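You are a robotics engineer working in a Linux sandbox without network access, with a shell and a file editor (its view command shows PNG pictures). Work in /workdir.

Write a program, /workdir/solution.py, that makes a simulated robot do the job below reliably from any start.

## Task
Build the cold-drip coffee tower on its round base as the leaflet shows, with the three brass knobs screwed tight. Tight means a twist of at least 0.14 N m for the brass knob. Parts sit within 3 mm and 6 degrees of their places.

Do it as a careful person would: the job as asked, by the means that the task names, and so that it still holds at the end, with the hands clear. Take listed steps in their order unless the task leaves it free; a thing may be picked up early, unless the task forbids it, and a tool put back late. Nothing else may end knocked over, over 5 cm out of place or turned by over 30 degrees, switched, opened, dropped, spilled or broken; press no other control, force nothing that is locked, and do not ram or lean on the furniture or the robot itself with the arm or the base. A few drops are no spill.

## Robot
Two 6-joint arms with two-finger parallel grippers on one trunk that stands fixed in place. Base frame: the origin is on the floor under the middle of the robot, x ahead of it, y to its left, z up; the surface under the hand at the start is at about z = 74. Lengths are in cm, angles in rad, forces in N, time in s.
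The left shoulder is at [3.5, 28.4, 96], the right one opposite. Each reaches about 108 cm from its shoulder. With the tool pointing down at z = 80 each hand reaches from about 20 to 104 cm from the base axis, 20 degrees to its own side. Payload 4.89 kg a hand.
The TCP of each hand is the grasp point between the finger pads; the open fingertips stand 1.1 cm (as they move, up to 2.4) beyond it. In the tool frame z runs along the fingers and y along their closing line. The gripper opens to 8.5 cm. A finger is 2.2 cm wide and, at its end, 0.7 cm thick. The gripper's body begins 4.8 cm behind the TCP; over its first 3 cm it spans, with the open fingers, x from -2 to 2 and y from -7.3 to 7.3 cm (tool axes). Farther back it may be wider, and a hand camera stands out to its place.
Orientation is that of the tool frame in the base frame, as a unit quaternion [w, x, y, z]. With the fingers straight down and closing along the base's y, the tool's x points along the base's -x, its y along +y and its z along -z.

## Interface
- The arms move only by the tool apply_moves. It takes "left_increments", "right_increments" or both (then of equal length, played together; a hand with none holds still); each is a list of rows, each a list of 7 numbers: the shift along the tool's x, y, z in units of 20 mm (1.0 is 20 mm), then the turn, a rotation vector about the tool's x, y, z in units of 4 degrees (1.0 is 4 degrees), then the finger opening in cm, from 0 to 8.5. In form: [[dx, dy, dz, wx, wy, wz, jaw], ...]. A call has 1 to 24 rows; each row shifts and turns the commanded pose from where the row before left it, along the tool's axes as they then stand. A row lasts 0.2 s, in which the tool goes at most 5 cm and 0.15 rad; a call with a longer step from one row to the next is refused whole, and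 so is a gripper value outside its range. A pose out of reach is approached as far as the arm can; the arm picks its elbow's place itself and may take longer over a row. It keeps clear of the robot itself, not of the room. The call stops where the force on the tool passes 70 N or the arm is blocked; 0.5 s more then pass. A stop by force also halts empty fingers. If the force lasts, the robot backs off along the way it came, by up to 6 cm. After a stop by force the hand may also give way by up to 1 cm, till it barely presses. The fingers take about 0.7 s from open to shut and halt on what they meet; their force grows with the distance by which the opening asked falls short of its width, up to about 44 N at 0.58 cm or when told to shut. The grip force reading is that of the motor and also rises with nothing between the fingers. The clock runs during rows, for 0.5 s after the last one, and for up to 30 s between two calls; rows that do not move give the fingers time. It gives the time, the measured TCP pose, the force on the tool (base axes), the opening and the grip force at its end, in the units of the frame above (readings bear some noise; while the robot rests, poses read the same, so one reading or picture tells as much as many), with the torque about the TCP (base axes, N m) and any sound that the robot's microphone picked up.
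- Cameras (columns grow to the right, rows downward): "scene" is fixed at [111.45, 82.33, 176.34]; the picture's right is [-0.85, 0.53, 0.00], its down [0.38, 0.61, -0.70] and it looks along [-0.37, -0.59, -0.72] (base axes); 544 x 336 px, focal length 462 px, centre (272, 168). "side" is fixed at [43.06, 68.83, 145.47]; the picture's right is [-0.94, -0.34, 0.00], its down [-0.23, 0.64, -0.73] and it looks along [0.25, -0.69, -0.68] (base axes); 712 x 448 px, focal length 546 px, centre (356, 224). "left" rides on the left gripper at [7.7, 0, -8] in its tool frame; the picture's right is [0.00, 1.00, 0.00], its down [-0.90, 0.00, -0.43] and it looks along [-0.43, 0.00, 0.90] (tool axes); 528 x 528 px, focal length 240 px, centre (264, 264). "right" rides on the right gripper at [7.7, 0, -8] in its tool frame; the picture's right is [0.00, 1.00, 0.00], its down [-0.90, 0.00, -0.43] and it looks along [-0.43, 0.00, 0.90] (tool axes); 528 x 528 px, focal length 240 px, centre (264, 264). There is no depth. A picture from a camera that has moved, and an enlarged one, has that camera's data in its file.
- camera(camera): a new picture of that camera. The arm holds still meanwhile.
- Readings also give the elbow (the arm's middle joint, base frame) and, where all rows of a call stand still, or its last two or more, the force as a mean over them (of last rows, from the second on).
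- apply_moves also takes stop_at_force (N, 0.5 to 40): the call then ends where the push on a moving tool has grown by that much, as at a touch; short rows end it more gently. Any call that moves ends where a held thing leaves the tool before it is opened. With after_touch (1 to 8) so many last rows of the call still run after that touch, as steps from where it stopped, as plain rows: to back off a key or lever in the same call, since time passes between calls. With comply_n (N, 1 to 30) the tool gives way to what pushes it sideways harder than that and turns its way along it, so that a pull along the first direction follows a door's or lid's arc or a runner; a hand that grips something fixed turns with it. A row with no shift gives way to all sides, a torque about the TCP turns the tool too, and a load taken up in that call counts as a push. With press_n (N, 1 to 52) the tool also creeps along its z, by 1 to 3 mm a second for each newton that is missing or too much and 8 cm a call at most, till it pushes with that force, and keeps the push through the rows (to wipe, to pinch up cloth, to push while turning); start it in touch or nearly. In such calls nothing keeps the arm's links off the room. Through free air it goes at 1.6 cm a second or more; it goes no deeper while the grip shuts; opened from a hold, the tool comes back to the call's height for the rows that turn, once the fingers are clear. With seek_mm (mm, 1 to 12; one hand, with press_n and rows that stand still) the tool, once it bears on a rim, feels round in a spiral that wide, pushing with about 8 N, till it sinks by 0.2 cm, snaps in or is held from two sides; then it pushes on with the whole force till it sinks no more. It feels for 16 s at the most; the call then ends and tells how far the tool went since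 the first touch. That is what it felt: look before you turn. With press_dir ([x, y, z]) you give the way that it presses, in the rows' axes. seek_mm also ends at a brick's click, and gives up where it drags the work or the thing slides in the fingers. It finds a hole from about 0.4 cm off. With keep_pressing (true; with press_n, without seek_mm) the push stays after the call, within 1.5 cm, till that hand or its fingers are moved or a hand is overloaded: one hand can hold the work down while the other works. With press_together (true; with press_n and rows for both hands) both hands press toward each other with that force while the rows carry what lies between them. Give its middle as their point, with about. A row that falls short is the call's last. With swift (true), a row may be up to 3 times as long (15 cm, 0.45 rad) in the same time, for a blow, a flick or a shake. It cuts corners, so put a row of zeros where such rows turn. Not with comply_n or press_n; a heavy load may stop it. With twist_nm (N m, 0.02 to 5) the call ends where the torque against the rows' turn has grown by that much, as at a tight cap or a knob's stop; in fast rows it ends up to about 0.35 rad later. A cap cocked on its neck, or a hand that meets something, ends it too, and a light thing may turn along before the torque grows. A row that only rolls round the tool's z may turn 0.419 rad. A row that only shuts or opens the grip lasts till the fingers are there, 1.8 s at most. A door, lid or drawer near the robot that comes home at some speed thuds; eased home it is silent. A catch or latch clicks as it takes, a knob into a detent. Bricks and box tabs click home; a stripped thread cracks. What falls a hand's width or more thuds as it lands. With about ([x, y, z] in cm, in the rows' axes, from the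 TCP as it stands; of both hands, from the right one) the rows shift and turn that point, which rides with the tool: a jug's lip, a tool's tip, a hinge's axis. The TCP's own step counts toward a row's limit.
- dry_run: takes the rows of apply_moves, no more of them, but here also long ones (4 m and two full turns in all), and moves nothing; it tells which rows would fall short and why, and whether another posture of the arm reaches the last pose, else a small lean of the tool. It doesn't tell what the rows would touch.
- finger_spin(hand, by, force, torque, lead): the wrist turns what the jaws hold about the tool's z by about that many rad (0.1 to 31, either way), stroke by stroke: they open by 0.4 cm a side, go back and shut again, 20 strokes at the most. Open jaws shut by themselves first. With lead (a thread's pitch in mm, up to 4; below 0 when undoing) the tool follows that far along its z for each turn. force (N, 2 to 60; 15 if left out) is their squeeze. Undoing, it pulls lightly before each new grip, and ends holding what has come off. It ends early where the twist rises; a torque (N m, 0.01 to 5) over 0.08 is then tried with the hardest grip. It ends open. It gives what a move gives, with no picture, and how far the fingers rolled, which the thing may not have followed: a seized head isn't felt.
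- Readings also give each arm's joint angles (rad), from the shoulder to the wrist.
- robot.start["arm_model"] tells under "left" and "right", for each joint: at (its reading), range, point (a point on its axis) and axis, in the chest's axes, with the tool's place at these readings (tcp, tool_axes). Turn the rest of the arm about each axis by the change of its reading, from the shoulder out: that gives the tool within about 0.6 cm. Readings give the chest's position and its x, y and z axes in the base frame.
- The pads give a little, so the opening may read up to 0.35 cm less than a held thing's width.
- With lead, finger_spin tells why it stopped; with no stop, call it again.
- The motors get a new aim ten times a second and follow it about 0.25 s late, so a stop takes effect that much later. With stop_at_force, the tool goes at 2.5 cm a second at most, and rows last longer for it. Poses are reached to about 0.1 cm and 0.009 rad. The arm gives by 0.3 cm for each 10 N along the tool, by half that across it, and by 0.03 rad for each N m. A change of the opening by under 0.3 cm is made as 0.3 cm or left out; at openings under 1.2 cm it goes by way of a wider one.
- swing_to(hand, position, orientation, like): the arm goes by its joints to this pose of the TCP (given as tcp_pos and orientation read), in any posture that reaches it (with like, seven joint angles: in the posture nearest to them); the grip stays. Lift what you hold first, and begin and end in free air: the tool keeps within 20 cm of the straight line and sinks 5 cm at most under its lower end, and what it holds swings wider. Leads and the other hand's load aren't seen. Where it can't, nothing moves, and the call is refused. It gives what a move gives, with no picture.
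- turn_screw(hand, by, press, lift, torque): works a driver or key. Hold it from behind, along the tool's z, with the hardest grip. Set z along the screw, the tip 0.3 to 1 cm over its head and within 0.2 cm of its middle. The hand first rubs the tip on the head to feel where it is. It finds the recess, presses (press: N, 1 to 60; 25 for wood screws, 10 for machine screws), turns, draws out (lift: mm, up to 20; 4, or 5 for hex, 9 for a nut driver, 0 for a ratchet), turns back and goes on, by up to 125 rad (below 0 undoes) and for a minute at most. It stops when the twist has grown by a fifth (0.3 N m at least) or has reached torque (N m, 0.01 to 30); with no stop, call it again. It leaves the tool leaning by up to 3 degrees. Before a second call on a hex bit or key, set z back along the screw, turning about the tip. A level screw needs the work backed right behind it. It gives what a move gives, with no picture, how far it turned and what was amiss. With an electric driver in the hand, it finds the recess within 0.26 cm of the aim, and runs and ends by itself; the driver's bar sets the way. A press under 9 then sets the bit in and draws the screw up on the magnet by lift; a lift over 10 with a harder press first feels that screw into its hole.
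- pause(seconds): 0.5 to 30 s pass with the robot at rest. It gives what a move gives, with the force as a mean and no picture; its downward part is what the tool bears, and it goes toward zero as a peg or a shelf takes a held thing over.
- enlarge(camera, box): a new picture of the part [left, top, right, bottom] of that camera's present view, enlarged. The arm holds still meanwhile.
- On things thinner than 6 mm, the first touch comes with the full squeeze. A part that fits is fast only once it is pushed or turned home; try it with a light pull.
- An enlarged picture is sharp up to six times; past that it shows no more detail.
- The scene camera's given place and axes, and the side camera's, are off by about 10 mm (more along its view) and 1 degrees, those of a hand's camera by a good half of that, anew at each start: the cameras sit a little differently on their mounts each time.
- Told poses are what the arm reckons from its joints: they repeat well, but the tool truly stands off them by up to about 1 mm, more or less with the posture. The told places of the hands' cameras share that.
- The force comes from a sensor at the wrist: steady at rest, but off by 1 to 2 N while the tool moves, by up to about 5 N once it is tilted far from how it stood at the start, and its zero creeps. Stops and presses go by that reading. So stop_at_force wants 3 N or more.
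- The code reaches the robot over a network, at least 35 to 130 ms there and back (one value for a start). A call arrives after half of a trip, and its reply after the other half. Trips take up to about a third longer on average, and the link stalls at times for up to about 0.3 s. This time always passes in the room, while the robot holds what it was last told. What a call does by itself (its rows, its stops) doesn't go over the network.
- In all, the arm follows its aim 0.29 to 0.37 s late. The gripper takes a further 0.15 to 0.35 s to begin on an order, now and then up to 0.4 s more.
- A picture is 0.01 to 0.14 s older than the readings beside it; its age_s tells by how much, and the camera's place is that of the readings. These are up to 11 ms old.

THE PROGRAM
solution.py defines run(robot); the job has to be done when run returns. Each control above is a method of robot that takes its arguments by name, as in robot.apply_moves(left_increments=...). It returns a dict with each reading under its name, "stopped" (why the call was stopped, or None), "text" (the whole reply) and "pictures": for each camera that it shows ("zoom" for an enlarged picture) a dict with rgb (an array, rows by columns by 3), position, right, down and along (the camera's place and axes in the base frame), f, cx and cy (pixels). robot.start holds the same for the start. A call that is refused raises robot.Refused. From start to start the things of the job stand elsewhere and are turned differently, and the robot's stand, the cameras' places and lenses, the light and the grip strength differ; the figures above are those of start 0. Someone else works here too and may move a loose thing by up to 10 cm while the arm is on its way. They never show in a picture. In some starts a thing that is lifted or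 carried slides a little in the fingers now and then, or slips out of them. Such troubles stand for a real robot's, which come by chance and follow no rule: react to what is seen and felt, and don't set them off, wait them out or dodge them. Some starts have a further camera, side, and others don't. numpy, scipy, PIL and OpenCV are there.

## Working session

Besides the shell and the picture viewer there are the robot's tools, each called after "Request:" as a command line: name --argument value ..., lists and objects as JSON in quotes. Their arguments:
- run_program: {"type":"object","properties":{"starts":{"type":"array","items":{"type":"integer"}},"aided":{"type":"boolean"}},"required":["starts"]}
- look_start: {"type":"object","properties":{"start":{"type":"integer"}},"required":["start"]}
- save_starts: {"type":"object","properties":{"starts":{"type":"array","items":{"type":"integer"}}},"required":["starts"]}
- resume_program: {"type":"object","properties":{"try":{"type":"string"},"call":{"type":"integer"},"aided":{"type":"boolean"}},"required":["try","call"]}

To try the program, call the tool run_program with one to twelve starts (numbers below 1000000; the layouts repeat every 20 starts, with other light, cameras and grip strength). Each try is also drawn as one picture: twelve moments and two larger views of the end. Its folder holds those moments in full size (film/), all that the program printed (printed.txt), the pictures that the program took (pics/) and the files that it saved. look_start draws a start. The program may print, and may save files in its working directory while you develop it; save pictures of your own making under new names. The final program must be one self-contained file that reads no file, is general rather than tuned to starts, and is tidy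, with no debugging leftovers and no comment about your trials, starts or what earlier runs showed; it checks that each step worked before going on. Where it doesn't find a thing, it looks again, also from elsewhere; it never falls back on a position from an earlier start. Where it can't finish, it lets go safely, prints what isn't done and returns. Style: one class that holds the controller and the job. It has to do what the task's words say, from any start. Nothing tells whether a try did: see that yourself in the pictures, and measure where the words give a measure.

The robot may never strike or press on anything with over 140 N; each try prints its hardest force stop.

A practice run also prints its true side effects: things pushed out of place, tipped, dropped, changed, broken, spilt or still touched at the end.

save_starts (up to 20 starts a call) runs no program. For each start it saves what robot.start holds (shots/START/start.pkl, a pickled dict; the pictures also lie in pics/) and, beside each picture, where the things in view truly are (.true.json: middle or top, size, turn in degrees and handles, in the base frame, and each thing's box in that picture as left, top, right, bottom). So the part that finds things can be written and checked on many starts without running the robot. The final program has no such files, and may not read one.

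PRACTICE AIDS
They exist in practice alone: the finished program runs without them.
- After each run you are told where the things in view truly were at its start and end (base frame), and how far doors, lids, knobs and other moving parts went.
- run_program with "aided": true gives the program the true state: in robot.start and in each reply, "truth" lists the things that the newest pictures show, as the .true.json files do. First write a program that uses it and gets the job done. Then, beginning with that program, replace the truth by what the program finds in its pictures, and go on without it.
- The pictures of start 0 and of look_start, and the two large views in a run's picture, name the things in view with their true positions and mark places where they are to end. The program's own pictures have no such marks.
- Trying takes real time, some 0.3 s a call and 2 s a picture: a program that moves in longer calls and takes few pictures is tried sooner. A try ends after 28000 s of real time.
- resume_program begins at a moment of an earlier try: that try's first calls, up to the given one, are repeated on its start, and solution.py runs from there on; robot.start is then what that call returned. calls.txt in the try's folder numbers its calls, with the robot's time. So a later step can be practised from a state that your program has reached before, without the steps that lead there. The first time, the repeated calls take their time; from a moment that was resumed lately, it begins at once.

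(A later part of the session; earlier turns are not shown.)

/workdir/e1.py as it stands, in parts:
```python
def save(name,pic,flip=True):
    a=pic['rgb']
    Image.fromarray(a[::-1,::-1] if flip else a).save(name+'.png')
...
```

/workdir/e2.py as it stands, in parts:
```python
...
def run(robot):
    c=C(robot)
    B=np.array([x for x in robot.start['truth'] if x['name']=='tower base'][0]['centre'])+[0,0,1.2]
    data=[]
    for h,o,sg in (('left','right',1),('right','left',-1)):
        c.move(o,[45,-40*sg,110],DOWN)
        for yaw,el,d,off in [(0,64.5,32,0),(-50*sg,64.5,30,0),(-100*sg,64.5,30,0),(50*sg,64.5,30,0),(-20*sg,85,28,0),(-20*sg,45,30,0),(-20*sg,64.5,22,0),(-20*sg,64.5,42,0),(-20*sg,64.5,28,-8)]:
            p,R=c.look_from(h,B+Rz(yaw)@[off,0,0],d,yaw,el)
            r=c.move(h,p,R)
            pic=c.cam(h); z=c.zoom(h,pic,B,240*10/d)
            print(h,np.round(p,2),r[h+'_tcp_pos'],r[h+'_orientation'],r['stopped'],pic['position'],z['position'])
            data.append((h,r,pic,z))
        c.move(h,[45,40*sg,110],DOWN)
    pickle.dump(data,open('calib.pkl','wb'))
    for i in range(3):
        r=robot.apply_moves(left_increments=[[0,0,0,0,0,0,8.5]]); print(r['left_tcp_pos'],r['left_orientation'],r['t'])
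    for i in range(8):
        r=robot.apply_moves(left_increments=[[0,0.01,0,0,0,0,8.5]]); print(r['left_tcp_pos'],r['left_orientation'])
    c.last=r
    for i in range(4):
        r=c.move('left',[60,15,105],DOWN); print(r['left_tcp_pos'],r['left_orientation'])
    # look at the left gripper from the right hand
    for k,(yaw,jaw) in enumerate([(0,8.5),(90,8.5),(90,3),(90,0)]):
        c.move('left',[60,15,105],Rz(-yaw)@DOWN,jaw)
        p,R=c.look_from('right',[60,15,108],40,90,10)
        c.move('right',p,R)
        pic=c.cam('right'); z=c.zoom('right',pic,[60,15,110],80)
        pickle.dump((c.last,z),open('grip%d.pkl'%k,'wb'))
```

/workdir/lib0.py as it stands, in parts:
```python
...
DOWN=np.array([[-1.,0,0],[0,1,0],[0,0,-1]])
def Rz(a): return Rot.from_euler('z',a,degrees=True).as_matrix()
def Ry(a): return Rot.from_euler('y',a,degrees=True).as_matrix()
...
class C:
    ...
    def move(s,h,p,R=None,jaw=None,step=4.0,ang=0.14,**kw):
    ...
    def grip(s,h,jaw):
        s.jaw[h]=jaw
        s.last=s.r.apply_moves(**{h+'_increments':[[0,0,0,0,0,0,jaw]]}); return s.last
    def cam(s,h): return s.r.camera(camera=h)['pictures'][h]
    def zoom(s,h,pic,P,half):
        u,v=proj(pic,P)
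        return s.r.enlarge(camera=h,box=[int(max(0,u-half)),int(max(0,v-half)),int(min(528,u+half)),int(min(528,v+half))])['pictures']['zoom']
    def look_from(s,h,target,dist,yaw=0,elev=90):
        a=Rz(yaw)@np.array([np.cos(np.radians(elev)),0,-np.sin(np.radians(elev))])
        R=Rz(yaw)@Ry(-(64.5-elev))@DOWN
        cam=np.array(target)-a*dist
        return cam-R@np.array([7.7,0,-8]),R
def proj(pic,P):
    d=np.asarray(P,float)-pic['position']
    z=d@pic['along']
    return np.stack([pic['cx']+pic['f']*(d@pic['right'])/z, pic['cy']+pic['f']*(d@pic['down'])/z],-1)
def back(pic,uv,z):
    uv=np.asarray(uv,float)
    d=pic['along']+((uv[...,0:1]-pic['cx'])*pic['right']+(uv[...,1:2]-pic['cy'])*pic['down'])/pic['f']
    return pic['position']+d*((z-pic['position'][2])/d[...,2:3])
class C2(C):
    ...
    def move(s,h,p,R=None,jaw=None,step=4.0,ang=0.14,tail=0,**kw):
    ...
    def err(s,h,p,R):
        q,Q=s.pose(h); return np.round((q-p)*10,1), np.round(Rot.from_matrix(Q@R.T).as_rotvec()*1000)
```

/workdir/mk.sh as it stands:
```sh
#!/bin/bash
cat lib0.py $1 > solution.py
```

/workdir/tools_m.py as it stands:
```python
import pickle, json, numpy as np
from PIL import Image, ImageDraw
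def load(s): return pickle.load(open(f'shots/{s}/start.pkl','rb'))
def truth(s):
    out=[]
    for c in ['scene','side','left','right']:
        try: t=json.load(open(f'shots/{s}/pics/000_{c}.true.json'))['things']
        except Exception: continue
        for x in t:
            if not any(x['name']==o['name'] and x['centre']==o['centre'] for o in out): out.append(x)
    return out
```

Request:
run_program --starts '[0]'

```text
start 0: the program ran to its end; ended at 65 s after 63 calls; force stops 0; side effects: none; picture: runs/006_start0/film.png
truly, at the start (base frame, cm): tower base middle [72.4, -3.4, 75.2], turned -90.0 degrees; long post middle [65.2, 27.7, 83.2], turned -112.0 degrees; long post middle [62.9, 22.1, 83.2], turned -112.0 degrees; long post middle [60.7, 16.5, 83.2], turned -112.0 degrees; short post middle [59.6, 29.9, 82.4], turned -112.0 degrees; short post middle [57.3, 24.4, 82.4], turned -112.0 degrees; short post middle [55.1, 18.8, 82.4], turned -112.0 degrees; middle shelf middle [87.1, 33.2, 75.7], turned 97.0 degrees; top shelf middle [84.6, -24.0, 75.9], turned -5.0 degrees; cork coaster middle [86.2, 7.4, 74.6], turned 102.0 degrees; drip carafe middle [64.7, -21.1, 77.6], turned 172.0 degrees; funnel lid middle [56.3, -18.1, 74.9], turned 104.0 degrees; brew cylinder middle [63.7, -29.2, 78.3], turned 171.0 degrees; coffee basket middle [65.5, -48.7, 77.3], turned 64.0 degrees; shower disk middle [56.4, -45.4, 74.8], turned 114.0 degrees; water flask middle [88.2, -38.7, 79.0], turned 33.0 degrees
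truly, at the end (base frame, cm): tower base middle [72.4, -3.4, 75.2], turned -90.0 degrees; long post middle [65.2, 27.7, 83.2], turned -112.0 degrees; long post middle [62.9, 22.1, 83.2], turned -112.0 degrees; long post middle [60.7, 16.5, 83.2], turned -112.0 degrees; short post middle [59.6, 29.9, 82.4], turned -112.0 degrees; short post middle [57.3, 24.4, 82.4], turned -112.0 degrees; short post middle [55.1, 18.8, 82.4], turned -112.0 degrees; middle shelf middle [87.1, 33.2, 75.7], turned 97.0 degrees; top shelf middle [84.6, -24.0, 75.9], turned -5.0 degrees; cork coaster middle [86.2, 7.4, 74.6], turned 102.0 degrees; drip carafe middle [64.7, -21.1, 77.6], turned 172.0 degrees; funnel lid middle [56.3, -18.1, 74.9], turned 104.0 degrees; brew cylinder middle [63.7, -29.2, 78.3], turned 171.0 degrees; coffee basket middle [65.5, -48.7, 77.3], turned 64.0 degrees; shower disk middle [56.4, -45.4, 74.8], turned 114.0 degrees; water flask middle [88.2, -38.7, 79.0], turned 33.0 degrees
, 1.222, 1.775, 1.571, 0.272] [-0.4, 0.1, -0.2]
x [0.  0.  0.2] [0. 0. 0.] [0.274, 0.553, 0.0, 1.222, 1.775, 1.571, 0.272] [-0.5, 0.3, -0.4]
x [0.5 0.1 0.2] [0. 0. 0.] [0.274, 0.553, 0.0, 1.222, 1.775, 1.571, 0.272] [-0.7, 0.2, -0.1]
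x [0.2 0.4 0.7] [0. 0. 0.] [0.272, 0.55, 0.0, 1.225, 1.775, 1.571, 0.272] [-0.6, -0.3, -0.6]
x [0.7 0.4 0.7] [0. 0. 0.] [0.272, 0.55, 0.0, 1.225, 1.775, 1.571, 0.272] [-0.2, -0.3, -0.3]
x [-0.3  0.   0.6] [0. 0. 0.] [0.274, 0.548, 0.0, 1.23, 1.777, 1.571, 0.274] [0.0, -0.5, -0.2]
x [0.2 0.1 0.6] [0. 0. 0.] [0.274, 0.548, 0.0, 1.23, 1.777, 1.571, 0.274] [-0.3, -0.3, -0.2]
x [0.7 0.1 0.6] [0. 0. 0.] [0.274, 0.548, 0.0, 1.23, 1.777, 1.571, 0.274] [0.1, -0.3, -0.7]
x [0.3 0.5 0.5] [0. 0. 0.] [0.274, 0.545, 0.0, 1.234, 1.778, 1.571, 0.274] [-0.1, 0.3, -0.5]
x [ 0.4 -0.2  0.5] [0. 0. 0.] [0.276, 0.545, 0.0, 1.234, 1.778, 1.571, 0.274] [-0.1, 0.1, -0.5]
x [0.  0.3 0.4] [0. 0. 0.] [0.274, 0.543, 0.0, 1.237, 1.78, 1.571, 0.274] [0.0, 0.2, -0.6]
y [ 0.  -0.3  0.5] [0. 0. 0.] [0.274, 0.543, 0.0, 1.237, 1.78, 1.571, 0.274] [-0.2, 0.1, -0.3]
y [0.7 0.2 0.6] [0. 0. 0.] [0.274, 0.543, 0.0, 1.237, 1.78, 1.571, 0.272] [-0.1, 0.0, -0.5]
y [-0.2  0.3  0.3] [0. 0. 0.] [0.272, 0.539, 0.0, 1.241, 1.782, 1.571, 0.272] [0.0, -0.2, -0.1]
y [-0.1 -0.3  0.5] [0. 0. 0.] [0.272, 0.539, 0.0, 1.241, 1.782, 1.571, 0.272] [0.1, -0.5, -0.4]
y [0.2 0.2 0.5] [0. 0. 0.] [0.271, 0.541, 0.0, 1.241, 1.78, 1.571, 0.271] [-0.1, -0.5, -0.2]
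y [ 0.2 -0.3  0.4] [0. 0. 0.] [0.271, 0.541, 0.0, 1.241, 1.782, 1.571, 0.271] [0.1, -0.7, -0.2]
y [-0.1  0.4  0.3] [0. 0. 0.] [0.271, 0.538, 0.0, 1.244, 1.782, 1.571, 0.269] [-0.1, -1.1, -0.2]
y [-0.1 -0.3  0.2] [0. 0. 0.] [0.271, 0.539, 0.0, 1.244, 1.782, 1.571, 0.271] [0.0, -0.8, -0.2]
y [-0.1  0.2  0.2] [0. 0. 0.] [0.271, 0.539, 0.0, 1.244, 1.782, 1.571, 0.271] [0.3, -0.8, -0.1]
y [-0.1  0.7  0.2] [0. 0. 0.] [0.271, 0.539, 0.0, 1.244, 1.782, 1.571, 0.271] [0.0, -0.8, -0.2]
y [-0.7  0.4  0.3] [0. 0. 0.] [0.272, 0.538, 0.0, 1.244, 1.782, 1.571, 0.271] [-0.1, -0.1, -0.3]
y [0.4 0.2 0.4] [0. 0. 0.] [0.272, 0.541, 0.0, 1.241, 1.782, 1.571, 0.272] [-0.1, -0.1, -0.5]
y [-0.1  0.1  0.1] [0. 0. 0.] [0.274, 0.541, 0.0, 1.241, 1.782, 1.571, 0.272] [-0.3, 0.2, -0.4]
y [0.  0.8 0.1] [0. 0. 0.] [0.272, 0.541, 0.0, 1.241, 1.782, 1.571, 0.272] [-0.4, 0.0, -0.6]
y [ 0.5 -0.3  0.6] [0. 0. 0.] [0.274, 0.543, 0.0, 1.237, 1.78, 1.571, 0.274] [-0.3, 0.1, -0.3]
y [0.5 0.3 0.4] [0. 0. 0.] [0.274, 0.543, 0.0, 1.237, 1.78, 1.571, 0.274] [-0.2, 0.4, -0.3]
```

```bash
cd /workdir; head -32 runs/006_start0/printed.txt
```

```text
hover [-0.1  0.4  0.2] [2. 2. 0.] [0.274, 0.522, 0.0, 1.115, 1.634, 1.571, 0.274] [0.3, 0.4, 0.1]
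4 [-0.1  0.7  0. ] [0. 0. 0.] [0.274, 0.525, 0.0, 1.161, 1.688, 1.571, 0.274] [0.4, 0.3, 0.1]
2 [-0.1  0.9  0. ] [0. 0. 0.] [0.274, 0.532, 0.0, 1.201, 1.733, 1.571, 0.274] [-0.2, 0.5, 0.4]
1 [0.  0.5 0.5] [0. 0. 0.] [0.274, 0.538, 0.0, 1.22, 1.756, 1.571, 0.274] [0.0, 0.2, -0.1]
0.5 [0.2 0.6 0.5] [0. 0. 0.] [0.274, 0.539, 0.0, 1.229, 1.768, 1.571, 0.274] [-0.5, 0.0, 0.1]
0 [0.  0.7 0.3] [0. 0. 0.] [0.274, 0.543, 0.0, 1.239, 1.78, 1.571, 0.274] [-0.2, 0.1, 0.4]
-0.2 [0.  0.5 0.2] [0. 0. 0.] [0.274, 0.543, 0.0, 1.243, 1.785, 1.571, 0.274] [0.0, -0.3, 0.4]
-0.4 [0.  0.5 0.3] [0. 0. 0.] [0.274, 0.545, 0.0, 1.246, 1.789, 1.571, 0.274] [-0.3, -0.1, 0.6]
up [0.1 0.7 0.5] [0. 0. 0.] [0.274, 0.52, 0.0, 1.117, 1.637, 1.571, 0.274] [0.2, 0.4, -0.9]
4 [0.2 0.6 0.1] [0. 0. 0.] [0.274, 0.525, 0.0, 1.161, 1.686, 1.571, 0.274] [-0.1, -0.1, 0.0]
2 [ 0.3  0.6 -0.3] [0. 0. 0.] [0.274, 0.534, 0.0, 1.201, 1.735, 1.571, 0.274] [-0.4, 0.2, -0.3]
1 [0.1 0.6 0.1] [0. 2. 0.] [0.274, 0.538, 0.0, 1.22, 1.758, 1.571, 0.274] [0.4, -0.3, 0.6]
0.5 [0.2 0.5 0.2] [0. 0. 0.] [0.274, 0.539, 0.0, 1.229, 1.77, 1.571, 0.274] [-0.1, 0.1, -0.9]
0 [0.4 0.6 0.8] [0. 0. 0.] [0.274, 0.543, 0.0, 1.237, 1.78, 1.571, 0.274] [0.1, 0.2, 0.7]
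-0.2 [0.1 0.6 0.4] [0. 0. 0.] [0.274, 0.543, 0.0, 1.241, 1.784, 1.571, 0.274] [-0.1, 0.2, 0.4]
-0.4 [0.3 0.7 0.5] [0. 0. 0.] [0.274, 0.545, 0.0, 1.244, 1.789, 1.571, 0.274] [-0.1, 0.2, 0.3]
up [0.1 0.5 0.1] [0. 0. 0.] [0.274, 0.522, 0.0, 1.117, 1.639, 1.571, 0.274] [-0.2, -0.1, -0.2]
fast [0.5 0.3 0.1] [0. 0. 0.] [0.274, 0.545, 0.0, 1.236, 1.78, 1.571, 0.274] [-0.3, 0.1, 0.2]
fast [0.5 0.3 0.5] [0. 0. 0.] [0.274, 0.543, 0.0, 1.236, 1.778, 1.571, 0.274] [0.1, 0.0, 0.3]
fast [0.3 0.2 0.1] [0. 0. 0.] [0.274, 0.545, 0.0, 1.237, 1.78, 1.571, 0.274] [-0.1, 0.0, -0.1]
fast [-0.3  0.5 -0.2] [0. 0. 0.] [0.274, 0.541, 0.0, 1.241, 1.782, 1.571, 0.274] [0.4, 0.0, 0.0]
pause [-0.1  0.4  0.3] [0. 0. 0.] [0.274, 0.543, 0.0, 1.239, 1.78, 1.571, 0.274] [0.4, -0.2, -0.1]
pause [-0.1  0.4  0.3] [0. 0. 0.] [0.274, 0.543, 0.0, 1.239, 1.78, 1.571, 0.274] [0.1, 0.1, 0.1]
pause [-0.1  0.4  0.3] [0. 0. 0.] [0.274, 0.543, 0.0, 1.239, 1.78, 1.571, 0.274] [0.0, 0.0, 0.0]
x [ 0.2 -0.3  0.5] [0. 0. 0.] [0.276, 0.545, 0.0, 1.234, 1.778, 1.571, 0.274] [0.4, 0.4, -0.3]
x [-0.3 -0.3  0.4] [0. 0. 0.] [0.276, 0.545, 0.0, 1.234, 1.778, 1.571, 0.274] [-0.2, 0.1, -0.1]
x [-0.3  0.7  0.4] [0. 0. 0.] [0.274, 0.545, 0.0, 1.234, 1.778, 1.571, 0.274] [0.1, 0.1, -0.1]
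x [0.2 0.  0.3] [0. 0. 0.] [0.274, 0.548, 0.0, 1.23, 1.777, 1.571, 0.274] [-0.1, 0.2, 0.1]
x [-0.2  0.1  0.3] [0. 0. 0.] [0.274, 0.548, 0.0, 1.23, 1.777, 1.571, 0.274] [-0.3, 0.3, -0.2]
x [-0.1 -0.3  0.4] [0. 0. 0.] [0.274, 0.55, 0.0, 1.227, 1.775, 1.571, 0.274] [-0.1, 0.3, -0.1]
x [-0.1  0.6  0.4] [0. 0. 0.] [0.272, 0.55, 0.0, 1.225, 1.775, 1.571, 0.272] [-0.2, 0.3, -0.4]
x [-0.6  0.6  0.4] [0. 0. 0.] [0.272, 0.55, 0.0, 1.225, 1.775, 1.571, 0.272] [-0.3, 0.1, -0.5]
```

```bash
cd /workdir; cat > e4.py <<'E'
import pickle
def tip(w): return np.sqrt(5.75**2-(w/2-0.55)**2)-3.3
def run(robot):
    c=C2(robot)
    T={}
    for x in robot.start['truth']: T.setdefault(x['name'],[]).append(x)
    data={}
    def show(h,o,name,P,w,ztip,yaw,sg,opening=None):
        R=Rz(yaw)@DOWN
        g=np.array([P[0],P[1],ztip+tip(w)])
        c.move(h,[P[0],P[1],104],R,opening or min(8.5,w+1.6))
        r=c.move(h,g,step=3)
        r=c.grip(h,0); print(name,r[h+'_finger_gap'],r[h+'_finger_force'],r[h+'_ft_force'],r['stopped'])
        f0=r[h+'_ft_force']
        c.move(h,g+[0,0,2.5],step=0.5); r=c.last; print('   lifted',r[h+'_finger_gap'],r[h+'_ft_force'],r['stopped'])
        c.move(h,[P[0],P[1],106])
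        S=np.array([62,-8*sg,108.]); c.move(h,S,DOWN,tail=2); r=c.last
        print('   shown',r[h+'_finger_gap'],r[h+'_ft_force'],r[h+'_moment'])
        drop=S[2]-g[2]
        own=c.cam(h)
        pic=c.cam(o); zs=[]
        for zz in (([P[2]+drop],) if P[3]<11 else ([P[2]+drop-P[3]/2+1.5],[P[2]+drop+P[3]/2-1.5])):
            zs.append(c.zoom(o,pic,[S[0],S[1],zz[0]],max(44,P[3]*6 if P[3]<11 else 0)))
        data[name]=(r,own,pic,zs,drop)
        c.move(h,[P[0],P[1],106],R); c.move(h,g+[0,0,2.5]); r=c.move(h,g,step=0.5,stop_at_force=15); print('   back',r['stopped'],r[h+'_tcp_pos'],g)
        c.grip(h,opening or min(8.5,w+1.6)); c.move(h,[P[0],P[1],104])
    p,R=c.look_from('left',[62,-8,104],27,-60,2); c.move('left',p,R)
    def get(n,i=0): return [*T[n][i]['centre'],T[n][i]['size'][2]]
    show('right','left','funnel',get('funnel lid'),5.6,74.9,0,1)
    show('right','left','disk',get('shower disk'),5.0,74.8,0,1)
    show('right','left','basket',get('coffee basket'),4.8,79.3,80,1)
    show('right','left','brew',get('brew cylinder'),4.6,80.2,85,1)
    show('right','left','carafe',get('drip carafe'),5.8,79,-60,1)
    show('right','left','flask',get('water flask'),5.7,81.5,0,1)
    show('right','left','lid',[65.55,-37.1,74.9,1.8],5.6,74.9,90,1)
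    c.move('left',[50,30,112],DOWN)
    p,R=c.look_from('right',[62,8,101],27,60,2); c.move('right',p,R)
    show('left','right','long',get('long post',2),2,86.5,-22,-1,4)
    show('left','right','short',get('short post',2),2,83.5,-22,-1,4)
    show('left','right','stem',[64.0,32.7,81.1,12],1,85,-22+90,-1,3)
    pickle.dump(data,open('show.pkl','wb'))
E
python3 -c "
from lib0 import *
import json
for n in ['lid','knob']:
  pass
from tools_m import *
p=load(0)['pictures']['right']; print(back(p,[156,271],75.8),back(p,[330,219],75))
import glob
for f in sorted(glob.glob('runs/004_start0/pics/*zoom.json'))[17:18]:
    z={k:np.array(v) for k,v in json.load(open(f)).items()}
    print(f,back(z,np.array([528-(770-480)*1.1,528-(620-480)*1.1]),75.8))
"; ./mk.sh e4.py
```

```text
[ 67.38048003 -39.47154313  75.8       ] [ 58.77799812 -11.05805348  75.        ]
runs/004_start0/pics/042_zoom.json [ 68.26240256 -39.8146142   75.8       ]
```

```bash
cd /workdir; python3 -c "
from lib0 import *
import json,glob
for f in sorted(glob.glob('runs/004_start0/pics/*zoom.json'))[17:19]:
    z={k:np.array(v) for k,v in json.load(open(f)).items()}
    print(f,np.array(Image.open(f[:-4]+'png')).astype(int).sum()-np.array(Image.open('runs/004_start0/lid.png')).astype(int).sum())
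    R=np.array([z['right'],z['down'],z['along']]).T
    z['position']=z['position']+R@[-0.1,-0.232,-0.352]; R=R@Rot.from_rotvec(np.radians([-0.514,-0.174,0.33])).as_matrix()
    z['right'],z['down'],z['along']=R.T
    print(f,back(z,np.array([528-(770-480)*1.1,528-(620-480)*1.1]),75.8))
"
```

```text
runs/004_start0/pics/042_zoom.json 0
runs/004_start0/pics/042_zoom.json [ 68.30690923 -40.03210441  75.8       ]
runs/004_start0/pics/047_zoom.json 34597976
runs/004_start0/pics/047_zoom.json [ 97.95959741 -41.26703624  75.8       ]
```

```bash
cd /workdir; sed -i 's/\[65.55,-37.1,74.9,1.8\]/[68.25,-40.0,74.9,1.8]/' e4.py; ./mk.sh e4.py
```

```text
(no output)
```

Request:
run_program --starts '[0]' --aided true

```text
start 0: the program ran to its end; ended at 237 s after 146 calls; force stops 0; side effects: none; picture: runs/007_start0/film.png
truly, at the start (base frame, cm): tower base middle [72.4, -3.4, 75.2], turned -90.0 degrees; long post middle [65.2, 27.7, 83.2], turned -112.0 degrees; long post middle [62.9, 22.1, 83.2], turned -112.0 degrees; long post middle [60.7, 16.5, 83.2], turned -112.0 degrees; short post middle [59.6, 29.9, 82.4], turned -112.0 degrees; short post middle [57.3, 24.4, 82.4], turned -112.0 degrees; short post middle [55.1, 18.8, 82.4], turned -112.0 degrees; middle shelf middle [87.1, 33.2, 75.7], turned 97.0 degrees; top shelf middle [84.6, -24.0, 75.9], turned -5.0 degrees; cork coaster middle [86.2, 7.4, 74.6], turned 102.0 degrees; drip carafe middle [64.7, -21.1, 77.6], turned 172.0 degrees; funnel lid middle [56.3, -18.1, 74.9], turned 104.0 degrees; brew cylinder middle [63.7, -29.2, 78.3], turned 171.0 degrees; coffee basket middle [65.5, -48.7, 77.3], turned 64.0 degrees; shower disk middle [56.4, -45.4, 74.8],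 turned 114.0 degrees; water flask middle [88.2, -38.7, 79.0], turned 33.0 degrees
truly, at the end (base frame, cm): tower base middle [72.4, -3.4, 75.2], turned -90.0 degrees; long post middle [65.2, 27.7, 83.2], turned -112.0 degrees; long post middle [62.9, 22.1, 83.2], turned -112.0 degrees; long post middle [60.7, 16.5, 83.2], turned -112.0 degrees; short post middle [59.6, 29.9, 82.4], turned -112.0 degrees; short post middle [57.3, 24.3, 82.4], turned -112.0 degrees; short post middle [55.1, 18.8, 82.4], turned -112.0 degrees; middle shelf middle [87.1, 33.2, 75.7], turned 97.0 degrees; top shelf middle [84.6, -24.0, 75.9], turned -5.0 degrees; cork coaster middle [86.2, 7.4, 74.6], turned 102.0 degrees; drip carafe middle [64.7, -21.1, 77.6], turned 171.0 degrees; funnel lid middle [57.6, -25.3, 74.9], turned 110.0 degrees; brew cylinder middle [63.6, -29.2, 78.3], turned 171.0 degrees; coffee basket middle [65.5, -48.7, 77.3], turned 64.0 degrees; shower disk middle [56.4, -45.4, 74.8], turned 114.0 degrees; water flask middle [88.2, -38.7, 79.0], turned 33.0 degrees
funnel 0.0 34.9 [-0.2, -0.1, -0.6] None
   lifted 0.0 [-0.9, 0.4, -0.7] None
   shown 0.0 [-0.8, -0.4, -0.2] [0.05, -0.12, 0.0]
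   back None [56.33, -18.06, 76.92] [ 56.3        -18.1         76.89150262]
disk 5.0 43.6 [0.0, -0.1, 0.1] None
   lifted 5.0 [0.0, 0.4, -1.1] None
   shown 5.0 [-0.3, 0.2, -0.6] [-0.03, -0.05, 0.0]
   back None [56.38, -45.39, 76.88] [ 56.4        -45.4         76.90925133]
basket 5.0 43.5 [-0.7, 0.2, -0.5] None
   lifted 5.0 [-0.6, -0.5, -1.7] None
   shown 5.0 [0.0, -0.2, -0.6] [0.02, -0.01, 0.0]
   back None [65.48, -48.74, 81.43] [ 65.5        -48.7         81.44426304]
brew 4.55 43.2 [-0.4, 0.0, -0.1] None
   lifted 4.55 [-0.2, -0.4, -2.1] None
   shown 4.55 [-0.6, 0.3, -1.1] [-0.06, -0.07, 0.02]
   back None [63.65, -29.13, 82.41] [ 63.7        -29.2         82.37722558]
carafe 5.63 43.3 [0.0, -0.6, -0.6] None
   lifted 5.63 [-0.5, -0.2, -1.7] None
   shown 5.63 [0.1, -0.2, -1.5] [0.03, 0.01, 0.0]
   back None [64.67, -21.09, 80.92] [ 64.7        -21.1         80.94785671]
flask 5.81 43.4 [-0.3, 0.2, -0.3] None
   lifted 5.81 [-0.1, 0.1, -2.8] None
   shown 5.81 [-0.4, 0.5, -2.0] [-0.06, -0.05, -0.01]
   back None [88.21, -38.62, 83.47] [ 88.2        -38.7         83.46996205]
lid 5.63 42.3 [-0.4, 0.2, 0.1] None
   lifted 5.63 [-0.2, 0.3, -1.3] None
   shown 5.63 [-0.2, -0.2, -0.9] [0.03, 0.0, 0.0]
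   back None [68.28, -39.92, 76.89] [ 68.25       -40.          76.89150262]
long 1.99 44.2 [-0.2, -0.1, 0.1] None
   lifted 1.99 [0.2, 0.7, -1.0] None
   shown 1.99 [0.3, 0.5, -0.6] [-0.06, 0.07, 0.01]
   back None [60.68, 16.47, 88.99] [60.7        16.5        88.93236426]
short 1.99 44.1 [0.1, 0.4, 0.4] None
   lifted 1.99 [0.0, -0.1, -0.6] None
   shown 1.99 [0.2, 0.2, -0.7] [-0.03, 0.04, 0.01]
   back None [55.09, 18.81, 85.98] [55.1        18.8        85.93236426]
stem 1.19 43.8 [0.5, 0.3, 0.8] None
   lifted 1.19 [0.0, 0.4, -1.0] None
   shown 1.19 [0.4, 0.9, -0.9] [-0.13, 0.07, 0.0]
   back None [64.0, 32.7, 87.47] [64.        32.7       87.4497826]
```

```bash
cd /workdir; python3 -c "
import pickle,numpy as np,cv2
from lib0 import *
D=pickle.load(open('runs/007_start0/show.pkl','rb'))
ims=[];own=[]
for k,(r,o,pic,zs,drop) in D.items():
    own.append(o['rgb'][230:494,132:396][::-1,::-1])
    if k=='funnel': continue
    for z in zs:
        a=z['rgb'].copy(); a=(255*(a/255)**0.7).astype(np.uint8); ims.append(cv2.resize(a[::-1,::-1],(400,400),interpolation=cv2.INTER_AREA))
while len(ims)%4: ims.append(ims[0]*0)
Image.fromarray(np.vstack([np.hstack(ims[i:i+4]) for i in range(0,len(ims),4)])).save('v/a.png')
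Image.fromarray(np.vstack([np.hstack(own[:5]),np.hstack(own[5:])])).save('v/b.png')
"
```

```text
(no output)
```

View /workdir/v/a.png

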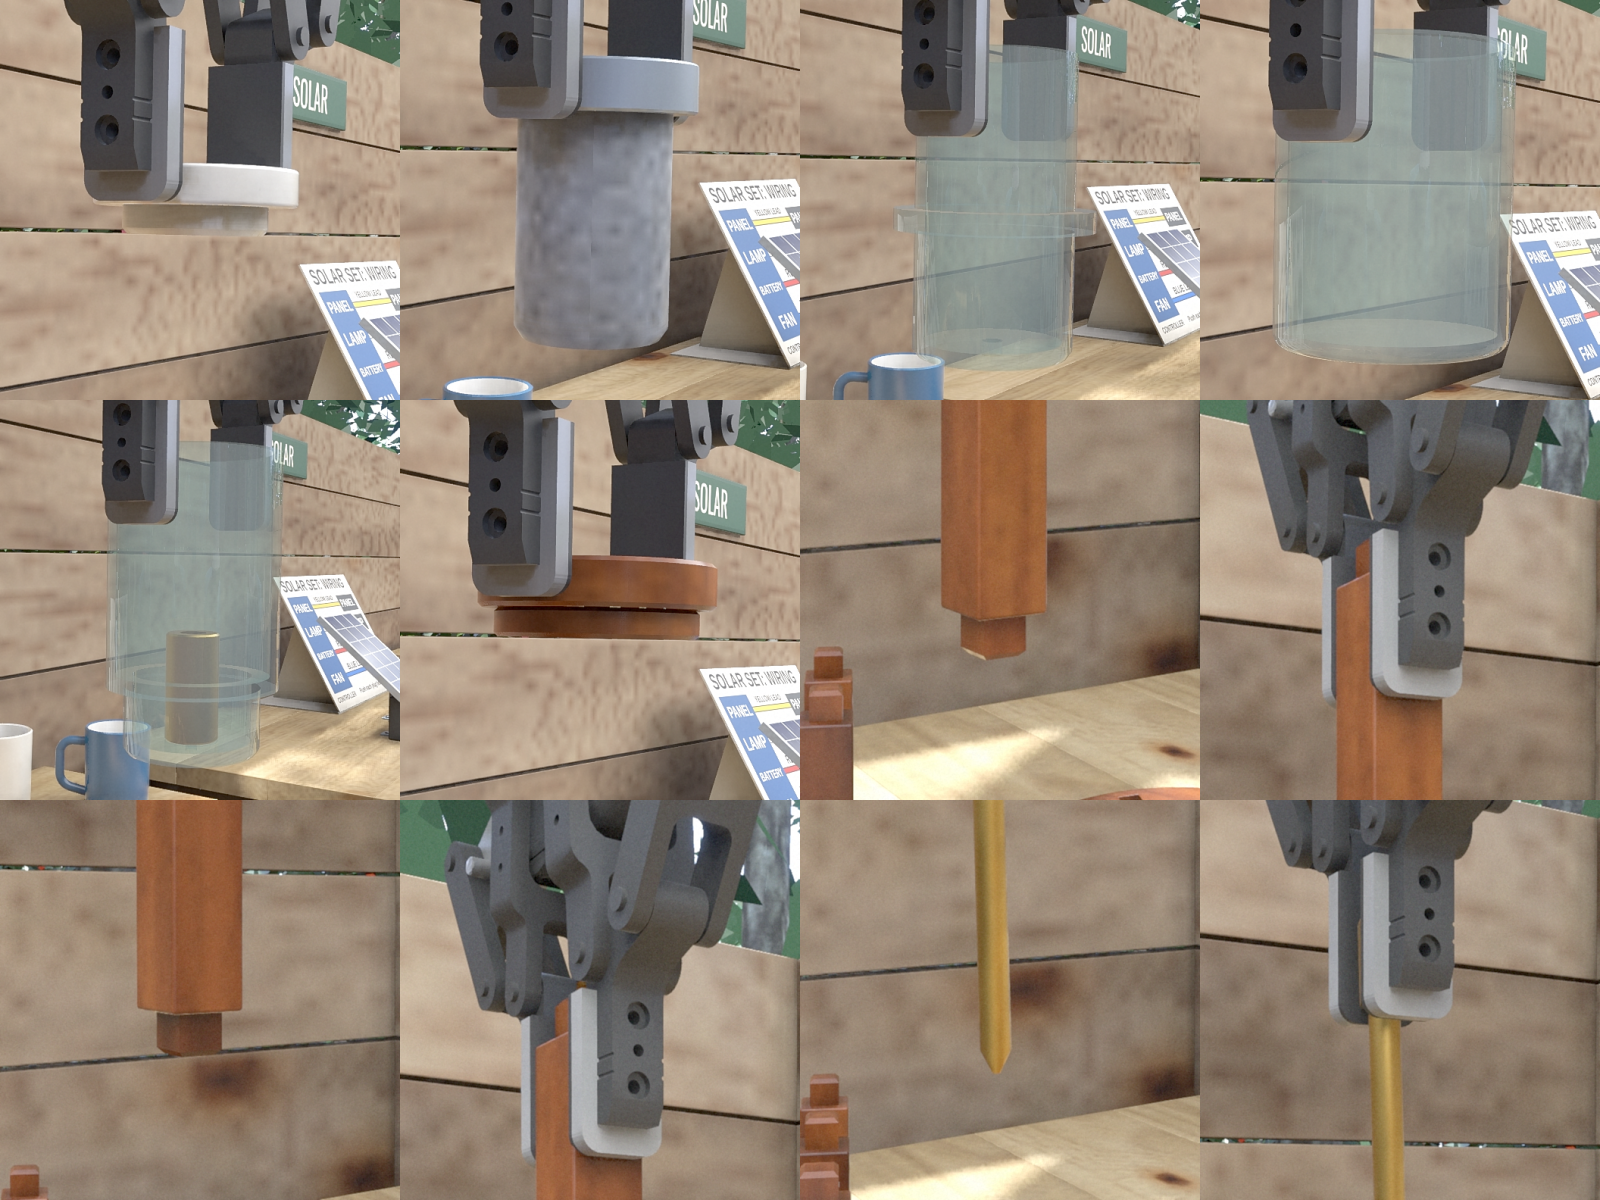

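View /workdir/v/b.png

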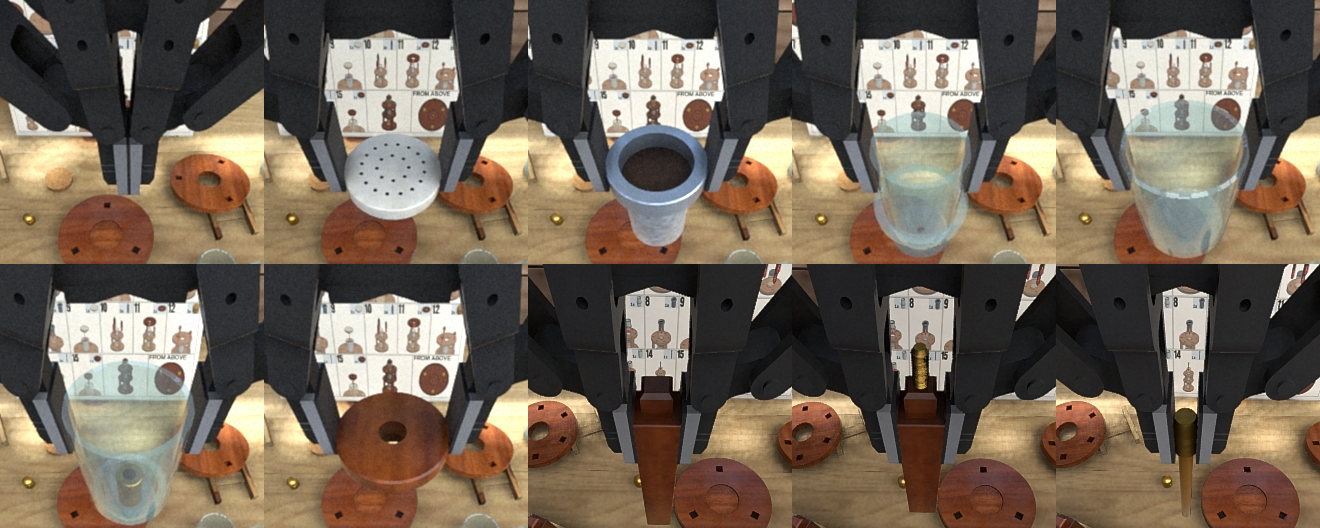

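```bash
cd /workdir; cat > meas.py <<'E'
import pickle,numpy as np,cv2
from lib0 import *
CAL={'left':([-0.305,0.198,0.11],[0.176,0.317,-0.897]),'right':([-0.1,-0.232,-0.352],[-0.514,-0.174,0.33])}
def fix(z,h):
    z=dict(z); R=np.array([z['right'],z['down'],z['along']]).T
    z['position']=np.array(z['position'])+R@CAL[h][0]; R=R@Rot.from_rotvec(np.radians(CAL[h][1])).as_matrix()
    z['right'],z['down'],z['along']=R.T; return z
def rect(z,O,ex,ey,xr,yr,s=50,grid=True):
    xs=np.arange(xr[0],xr[1],1/s); ys=np.arange(yr[1],yr[0],-1/s)
    P=O+xs[None,:,None]*np.array(ex)+ys[:,None,None]*np.array(ey)
    uv=(proj(z,P)-0.5).astype(np.float32)
    a=cv2.remap(z['rgb'],uv[...,0],uv[...,1],cv2.INTER_CUBIC)
    a=(255*(a/255)**0.75).astype(np.uint8)
    if grid:
      for x in np.arange(np.ceil(xr[0]),xr[1],0.5):
        for y in np.arange(np.ceil(yr[0]),yr[1],0.5):
            u,v=int(round((x-xr[0])*s)),int(round((yr[1]-y)*s))
            cv2.circle(a,(u,v),2 if (x%1==0 and y%1==0) else 1,(255,0,0) if x!=0 and y!=0 else (0,0,255),-1)
      for y in np.arange(np.ceil(yr[0]),yr[1],1): cv2.putText(a,'%g'%y,(0,int((yr[1]-y)*s)),0,0.4,(0,0,255))
    return a
if __name__=='__main__':
    D=pickle.load(open('runs/007_start0/show.pkl','rb'))
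    ims=[]
    for k,(r,o,pic,zs,drop) in D.items():
        if k=='funnel': continue
        h,o=('left','right') if k in('long','short','stem') else ('right','left')
        O=np.array([*r[h+'_tcp_pos'][:2],74+drop+(1.9 if h=='left' else 0)])
        tile=None
        for z in zs:
            z=fix(z,o); d=O-z['position']; d[2]=0; d/=np.linalg.norm(d); ex=np.cross(d,[0,0,1])
            yr=(-0.7,2.6) if k in('disk','lid') else (-0.7,10.5) if h=='right' else (-1.5,15)
            a=rect(z,O,ex,[0,0,1],(-3.3,3.3) if h=='right' else (-2,2),yr,55 if h=='right' else 55)
            tile=a if tile is None else np.maximum(tile,a)
        ims.append(tile)
    H=max(i.shape[0] for i in ims)
    pad=lambda a:np.pad(a,((0,H-a.shape[0]),(0,0),(0,0)))
    cols=[np.vstack([ims[1],ims[0]]),np.vstack([ims[2],ims[5]]),ims[3],ims[4]]+ims[6:]
    Image.fromarray(np.hstack([pad(c) for c in cols])).save('v/a.png')
E
python3 meas.py
```

```text
(no output)
```

View /workdir/v/a.png

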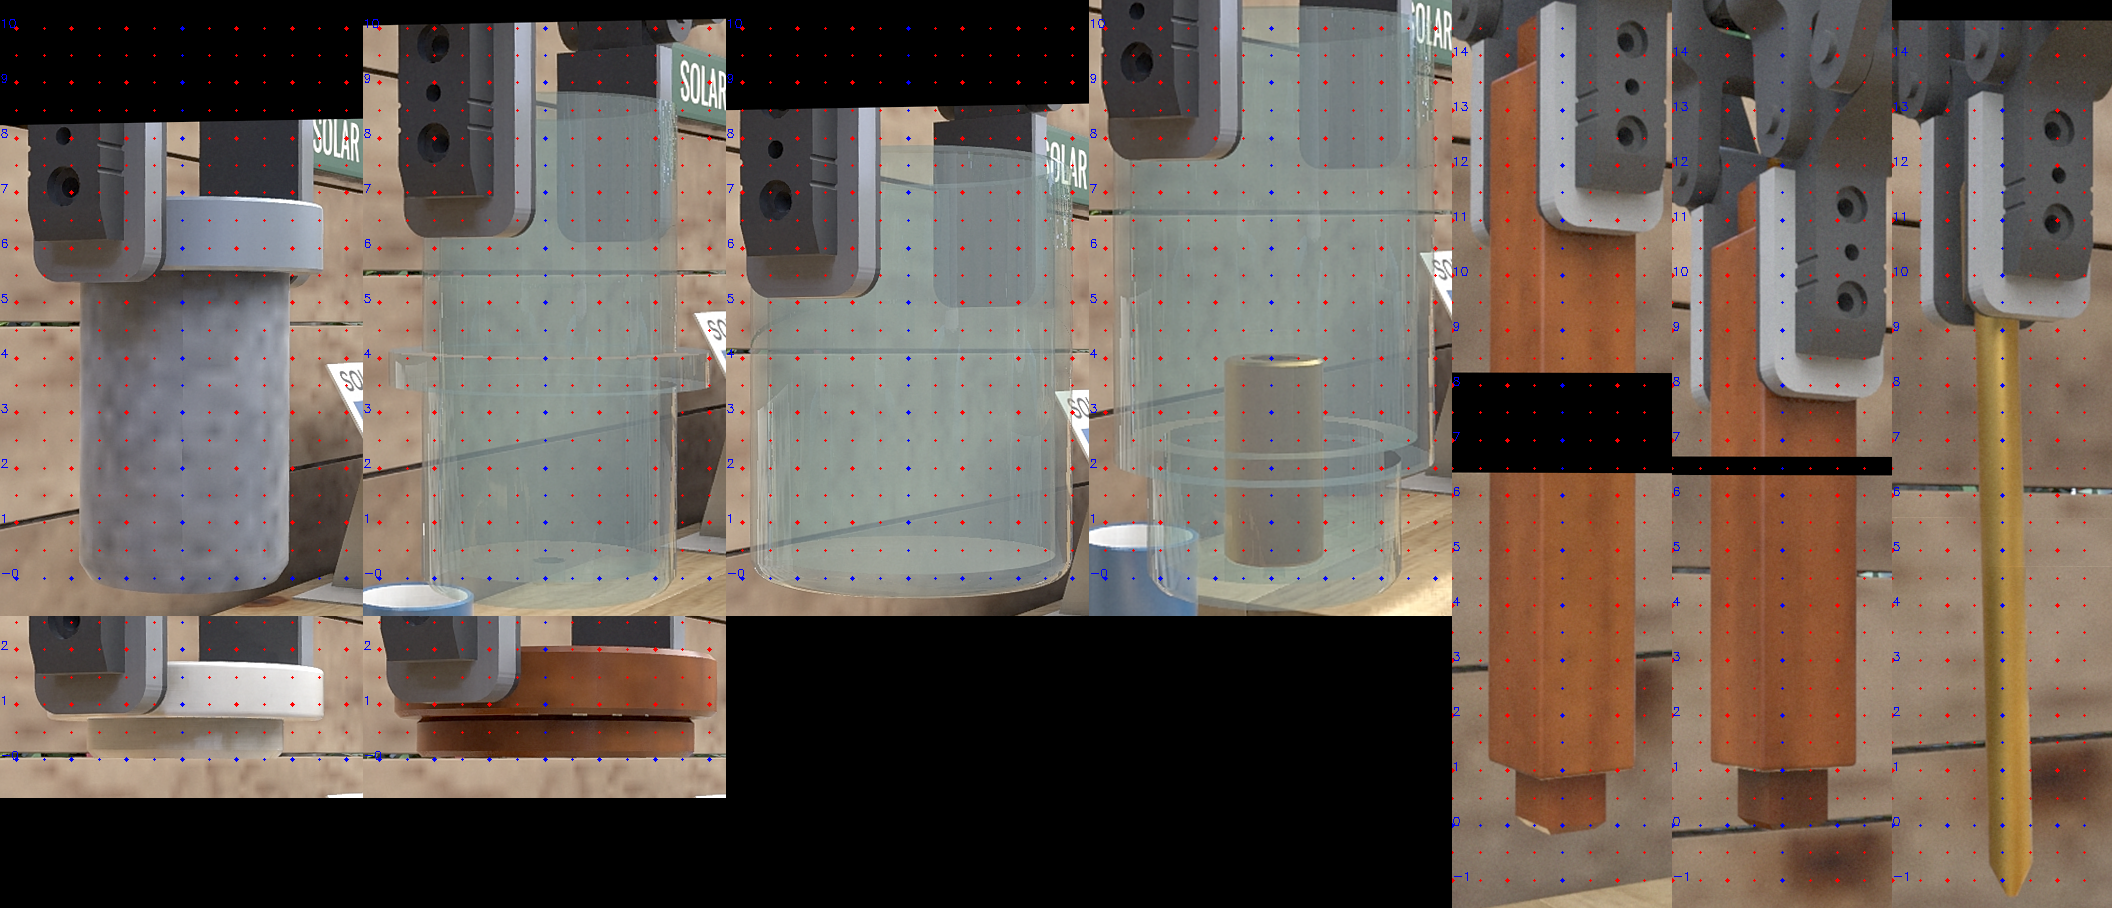

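```bash
cd /workdir; cat > t_ortho.py <<'E'
from tools_m import *
from lib0 import *
ims=[]
for s in (4,6,8,14,16,11):
    d=load(s); xs=np.arange(130,20,-1/3); ys=np.arange(100,-100,-1/3)
    P=np.stack(np.broadcast_arrays(xs[:,None],ys[None,:],74.),-1)
    out=np.zeros(P.shape,np.uint8)
    for c in ('scene','left','right'):
        z=d['pictures'][c]; uv=proj(z,P).astype(np.float32)
        a=cv2.remap(z['rgb'],uv[...,0],uv[...,1],cv2.INTER_LINEAR)
        ok=a.sum(2)>0
        if c!='scene': ok&=((uv[...,1]<305)|((uv[...,1]<450)&(abs(uv[...,0]-264)<85)))&((P-z['position'])@z['along']>0)
        if c=='right': ok&=P[...,1]<(d['left_tcp_pos'][1]+d['right_tcp_pos'][1])/2
        out[ok]=a[ok]
    for y in range(-80,81,20):
        for x in range(40,121,20): cv2.circle(out,(int((100-y)*3),int((130-x)*3)),2,(0,0,255) if y==0 or x==100 else (255,0,0),-1)
    cv2.putText(out,str(s),(5,20),0,0.6,(255,255,0))
    ims.append(out)
Image.fromarray(np.vstack([np.hstack(ims[i:i+2]) for i in (0,2,4)])).save('v/a.png')
E
python3 t_ortho.py; grep -E "cork|^[0-9]" v/truths.txt | awk '/cork/{gsub(/[\[\],]/,""); x=$3;y=$4; printf "%s,%s L%.0f R%.0f | ", x,y, sqrt((x-6)^2+(y-42)^2), sqrt((x-6)^2+(y+42)^2)}'
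```

```text
86.2,7.4 L87 R94 | 83.5,6.0 L85 R91 | 85.3,-0.9 L90 R89 | 91.6,7.6 L92 R99 | 69.4,32.3 L64 R98 | 81.5,-5.5 L89 R84 | 85.2,-16.5 L98 R83 | 94.4,19.1 L91 R107 | 88.3,10.2 L88 R97 | 87.2,-6.9 L95 R88 | 82.7,-7.4 L91 R84 | 85.9,17.3 L84 R100 | 85.5,-2.3 L91 R89 | 85.3,5.7 L87 R93 | 85.5,-18.1 L100 R83 | 96.1,4.0 L98 R101 | 86.6,23.8 L83 R104 | 88.9,9.0 L89 R97 | 87.5,7.9 L88 R96 | 85.2,-5.5 L92 R87 | 
```

View /workdir/v/a.png

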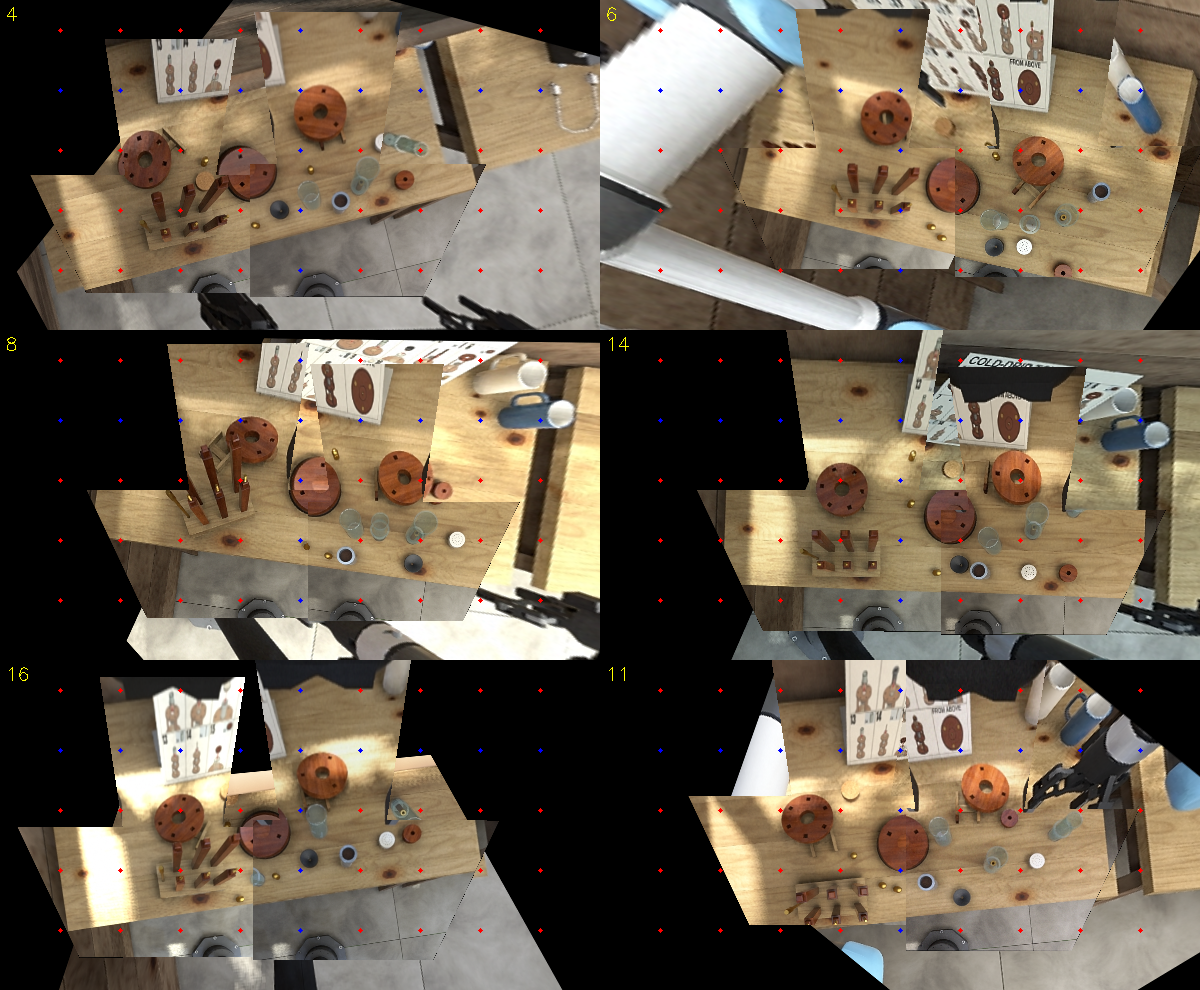

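```bash
cd /workdir; python3 - <<'E'
from tools_m import *
m=load(0)['arm_model']
for h in m:
    P=np.array(m[h]['point']);A=np.array(m[h]['axis'])
    a=A[1]; flat=lambda v: v-a*(v@a)
    print(h,'upper',np.linalg.norm(flat(P[3]-P[1])),'fore',np.linalg.norm(flat(P[4]-P[3])),'link',np.linalg.norm(flat(P[6]-P[5]))if 0 else np.linalg.norm(np.cross(P[6]-P[4],a)[2]),'side',(np.array(m[h]['tcp'])-P[0])@a,'hand',P[5][2]-m[h]['tcp'][2], 'sh',flat(P[1]-P[0]))
E
cat > e5.py <<'E'
import pickle
def reach(h,p,R):
    A=np.array([6,42 if h=='left' else -42,96.]); side=-13.3 if h=='left' else 13.3
    W=p-24.2*R[:,2]-A; d=np.hypot(*W[:2])
    az=np.arctan2(W[1],W[0])-np.arcsin(side/d)
    a=np.array([-np.sin(az),np.cos(az),0]); l=np.cross(R[:,2],a); l/=np.linalg.norm(l)
    return 81.7-np.linalg.norm(W-side*a-10*l)
def run(robot):
    c=C2(robot)
    y0=(robot.start['left_tcp_pos'][1]+robot.start['right_tcp_pos'][1])/2
    B=np.array([x for x in robot.start['truth'] if x['name']=='tower base'][0]['centre'])+[0,0,1.2]
    R=Ry(-8)@DOWN
    sv=[];cal=[]
    c.move('left',[60,y0+30,116],R)
    for h,dy in (('right',-48),('left',30),('right',-29),('left',10),('left',None),('right',-10)):
        if dy is None: c.move('left',[55,y0+38,116],R); continue
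        c.move(h,[60,y0+dy,116],R,tail=1)
        sv.append((h,c.last,robot.enlarge(camera=h,box=[110,0,418,308])['pictures']['zoom']))
    for h,o,sg in (('right','left',-1),('left','right',1)):
        c.move(o,[50,y0-38*sg,116],DOWN)
        az=np.degrees(np.arctan2(B[1]-42*sg,B[0]-6))
        for yaw,el,d in [(-75,64,32),(0,45,36),(75,64,32),(0,76,32),(0,62,46)]:
            while True:
                p,R=c.look_from(h,B,d,az+yaw,el)
                if reach(h,p,R)>1.5: break
                el-=3; d+=0.5
            c.move(h,p,R,tail=1)
            half=int(240*10/d)+4
            cal.append((h,c.last,robot.enlarge(camera=h,box=[264-half,264-half,264+half,264+half])['pictures']['zoom']))
            e=c.err(h,p,R)
            if abs(e[0]).max()>1.2 or abs(e[1]).max()>5: print(h,yaw,el,e,c.last['stopped'])
    pickle.dump((robot.start['truth'],sv,cal),open('sv.pkl','wb'))
E
./mk.sh e5.py
```

```text
left upper 42.495882833583735 fore 39.19926139965116 link 9.996662000000004 side -13.41301 hand 24.21 sh [-0.00298187  0.00018103  0.        ]
right upper 42.50021831574925 fore 39.208680155111566 link 9.987256999999998 side 13.402963999999999 hand 24.21 sh [ 0.00301658 -0.00094989  0.        ]
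```

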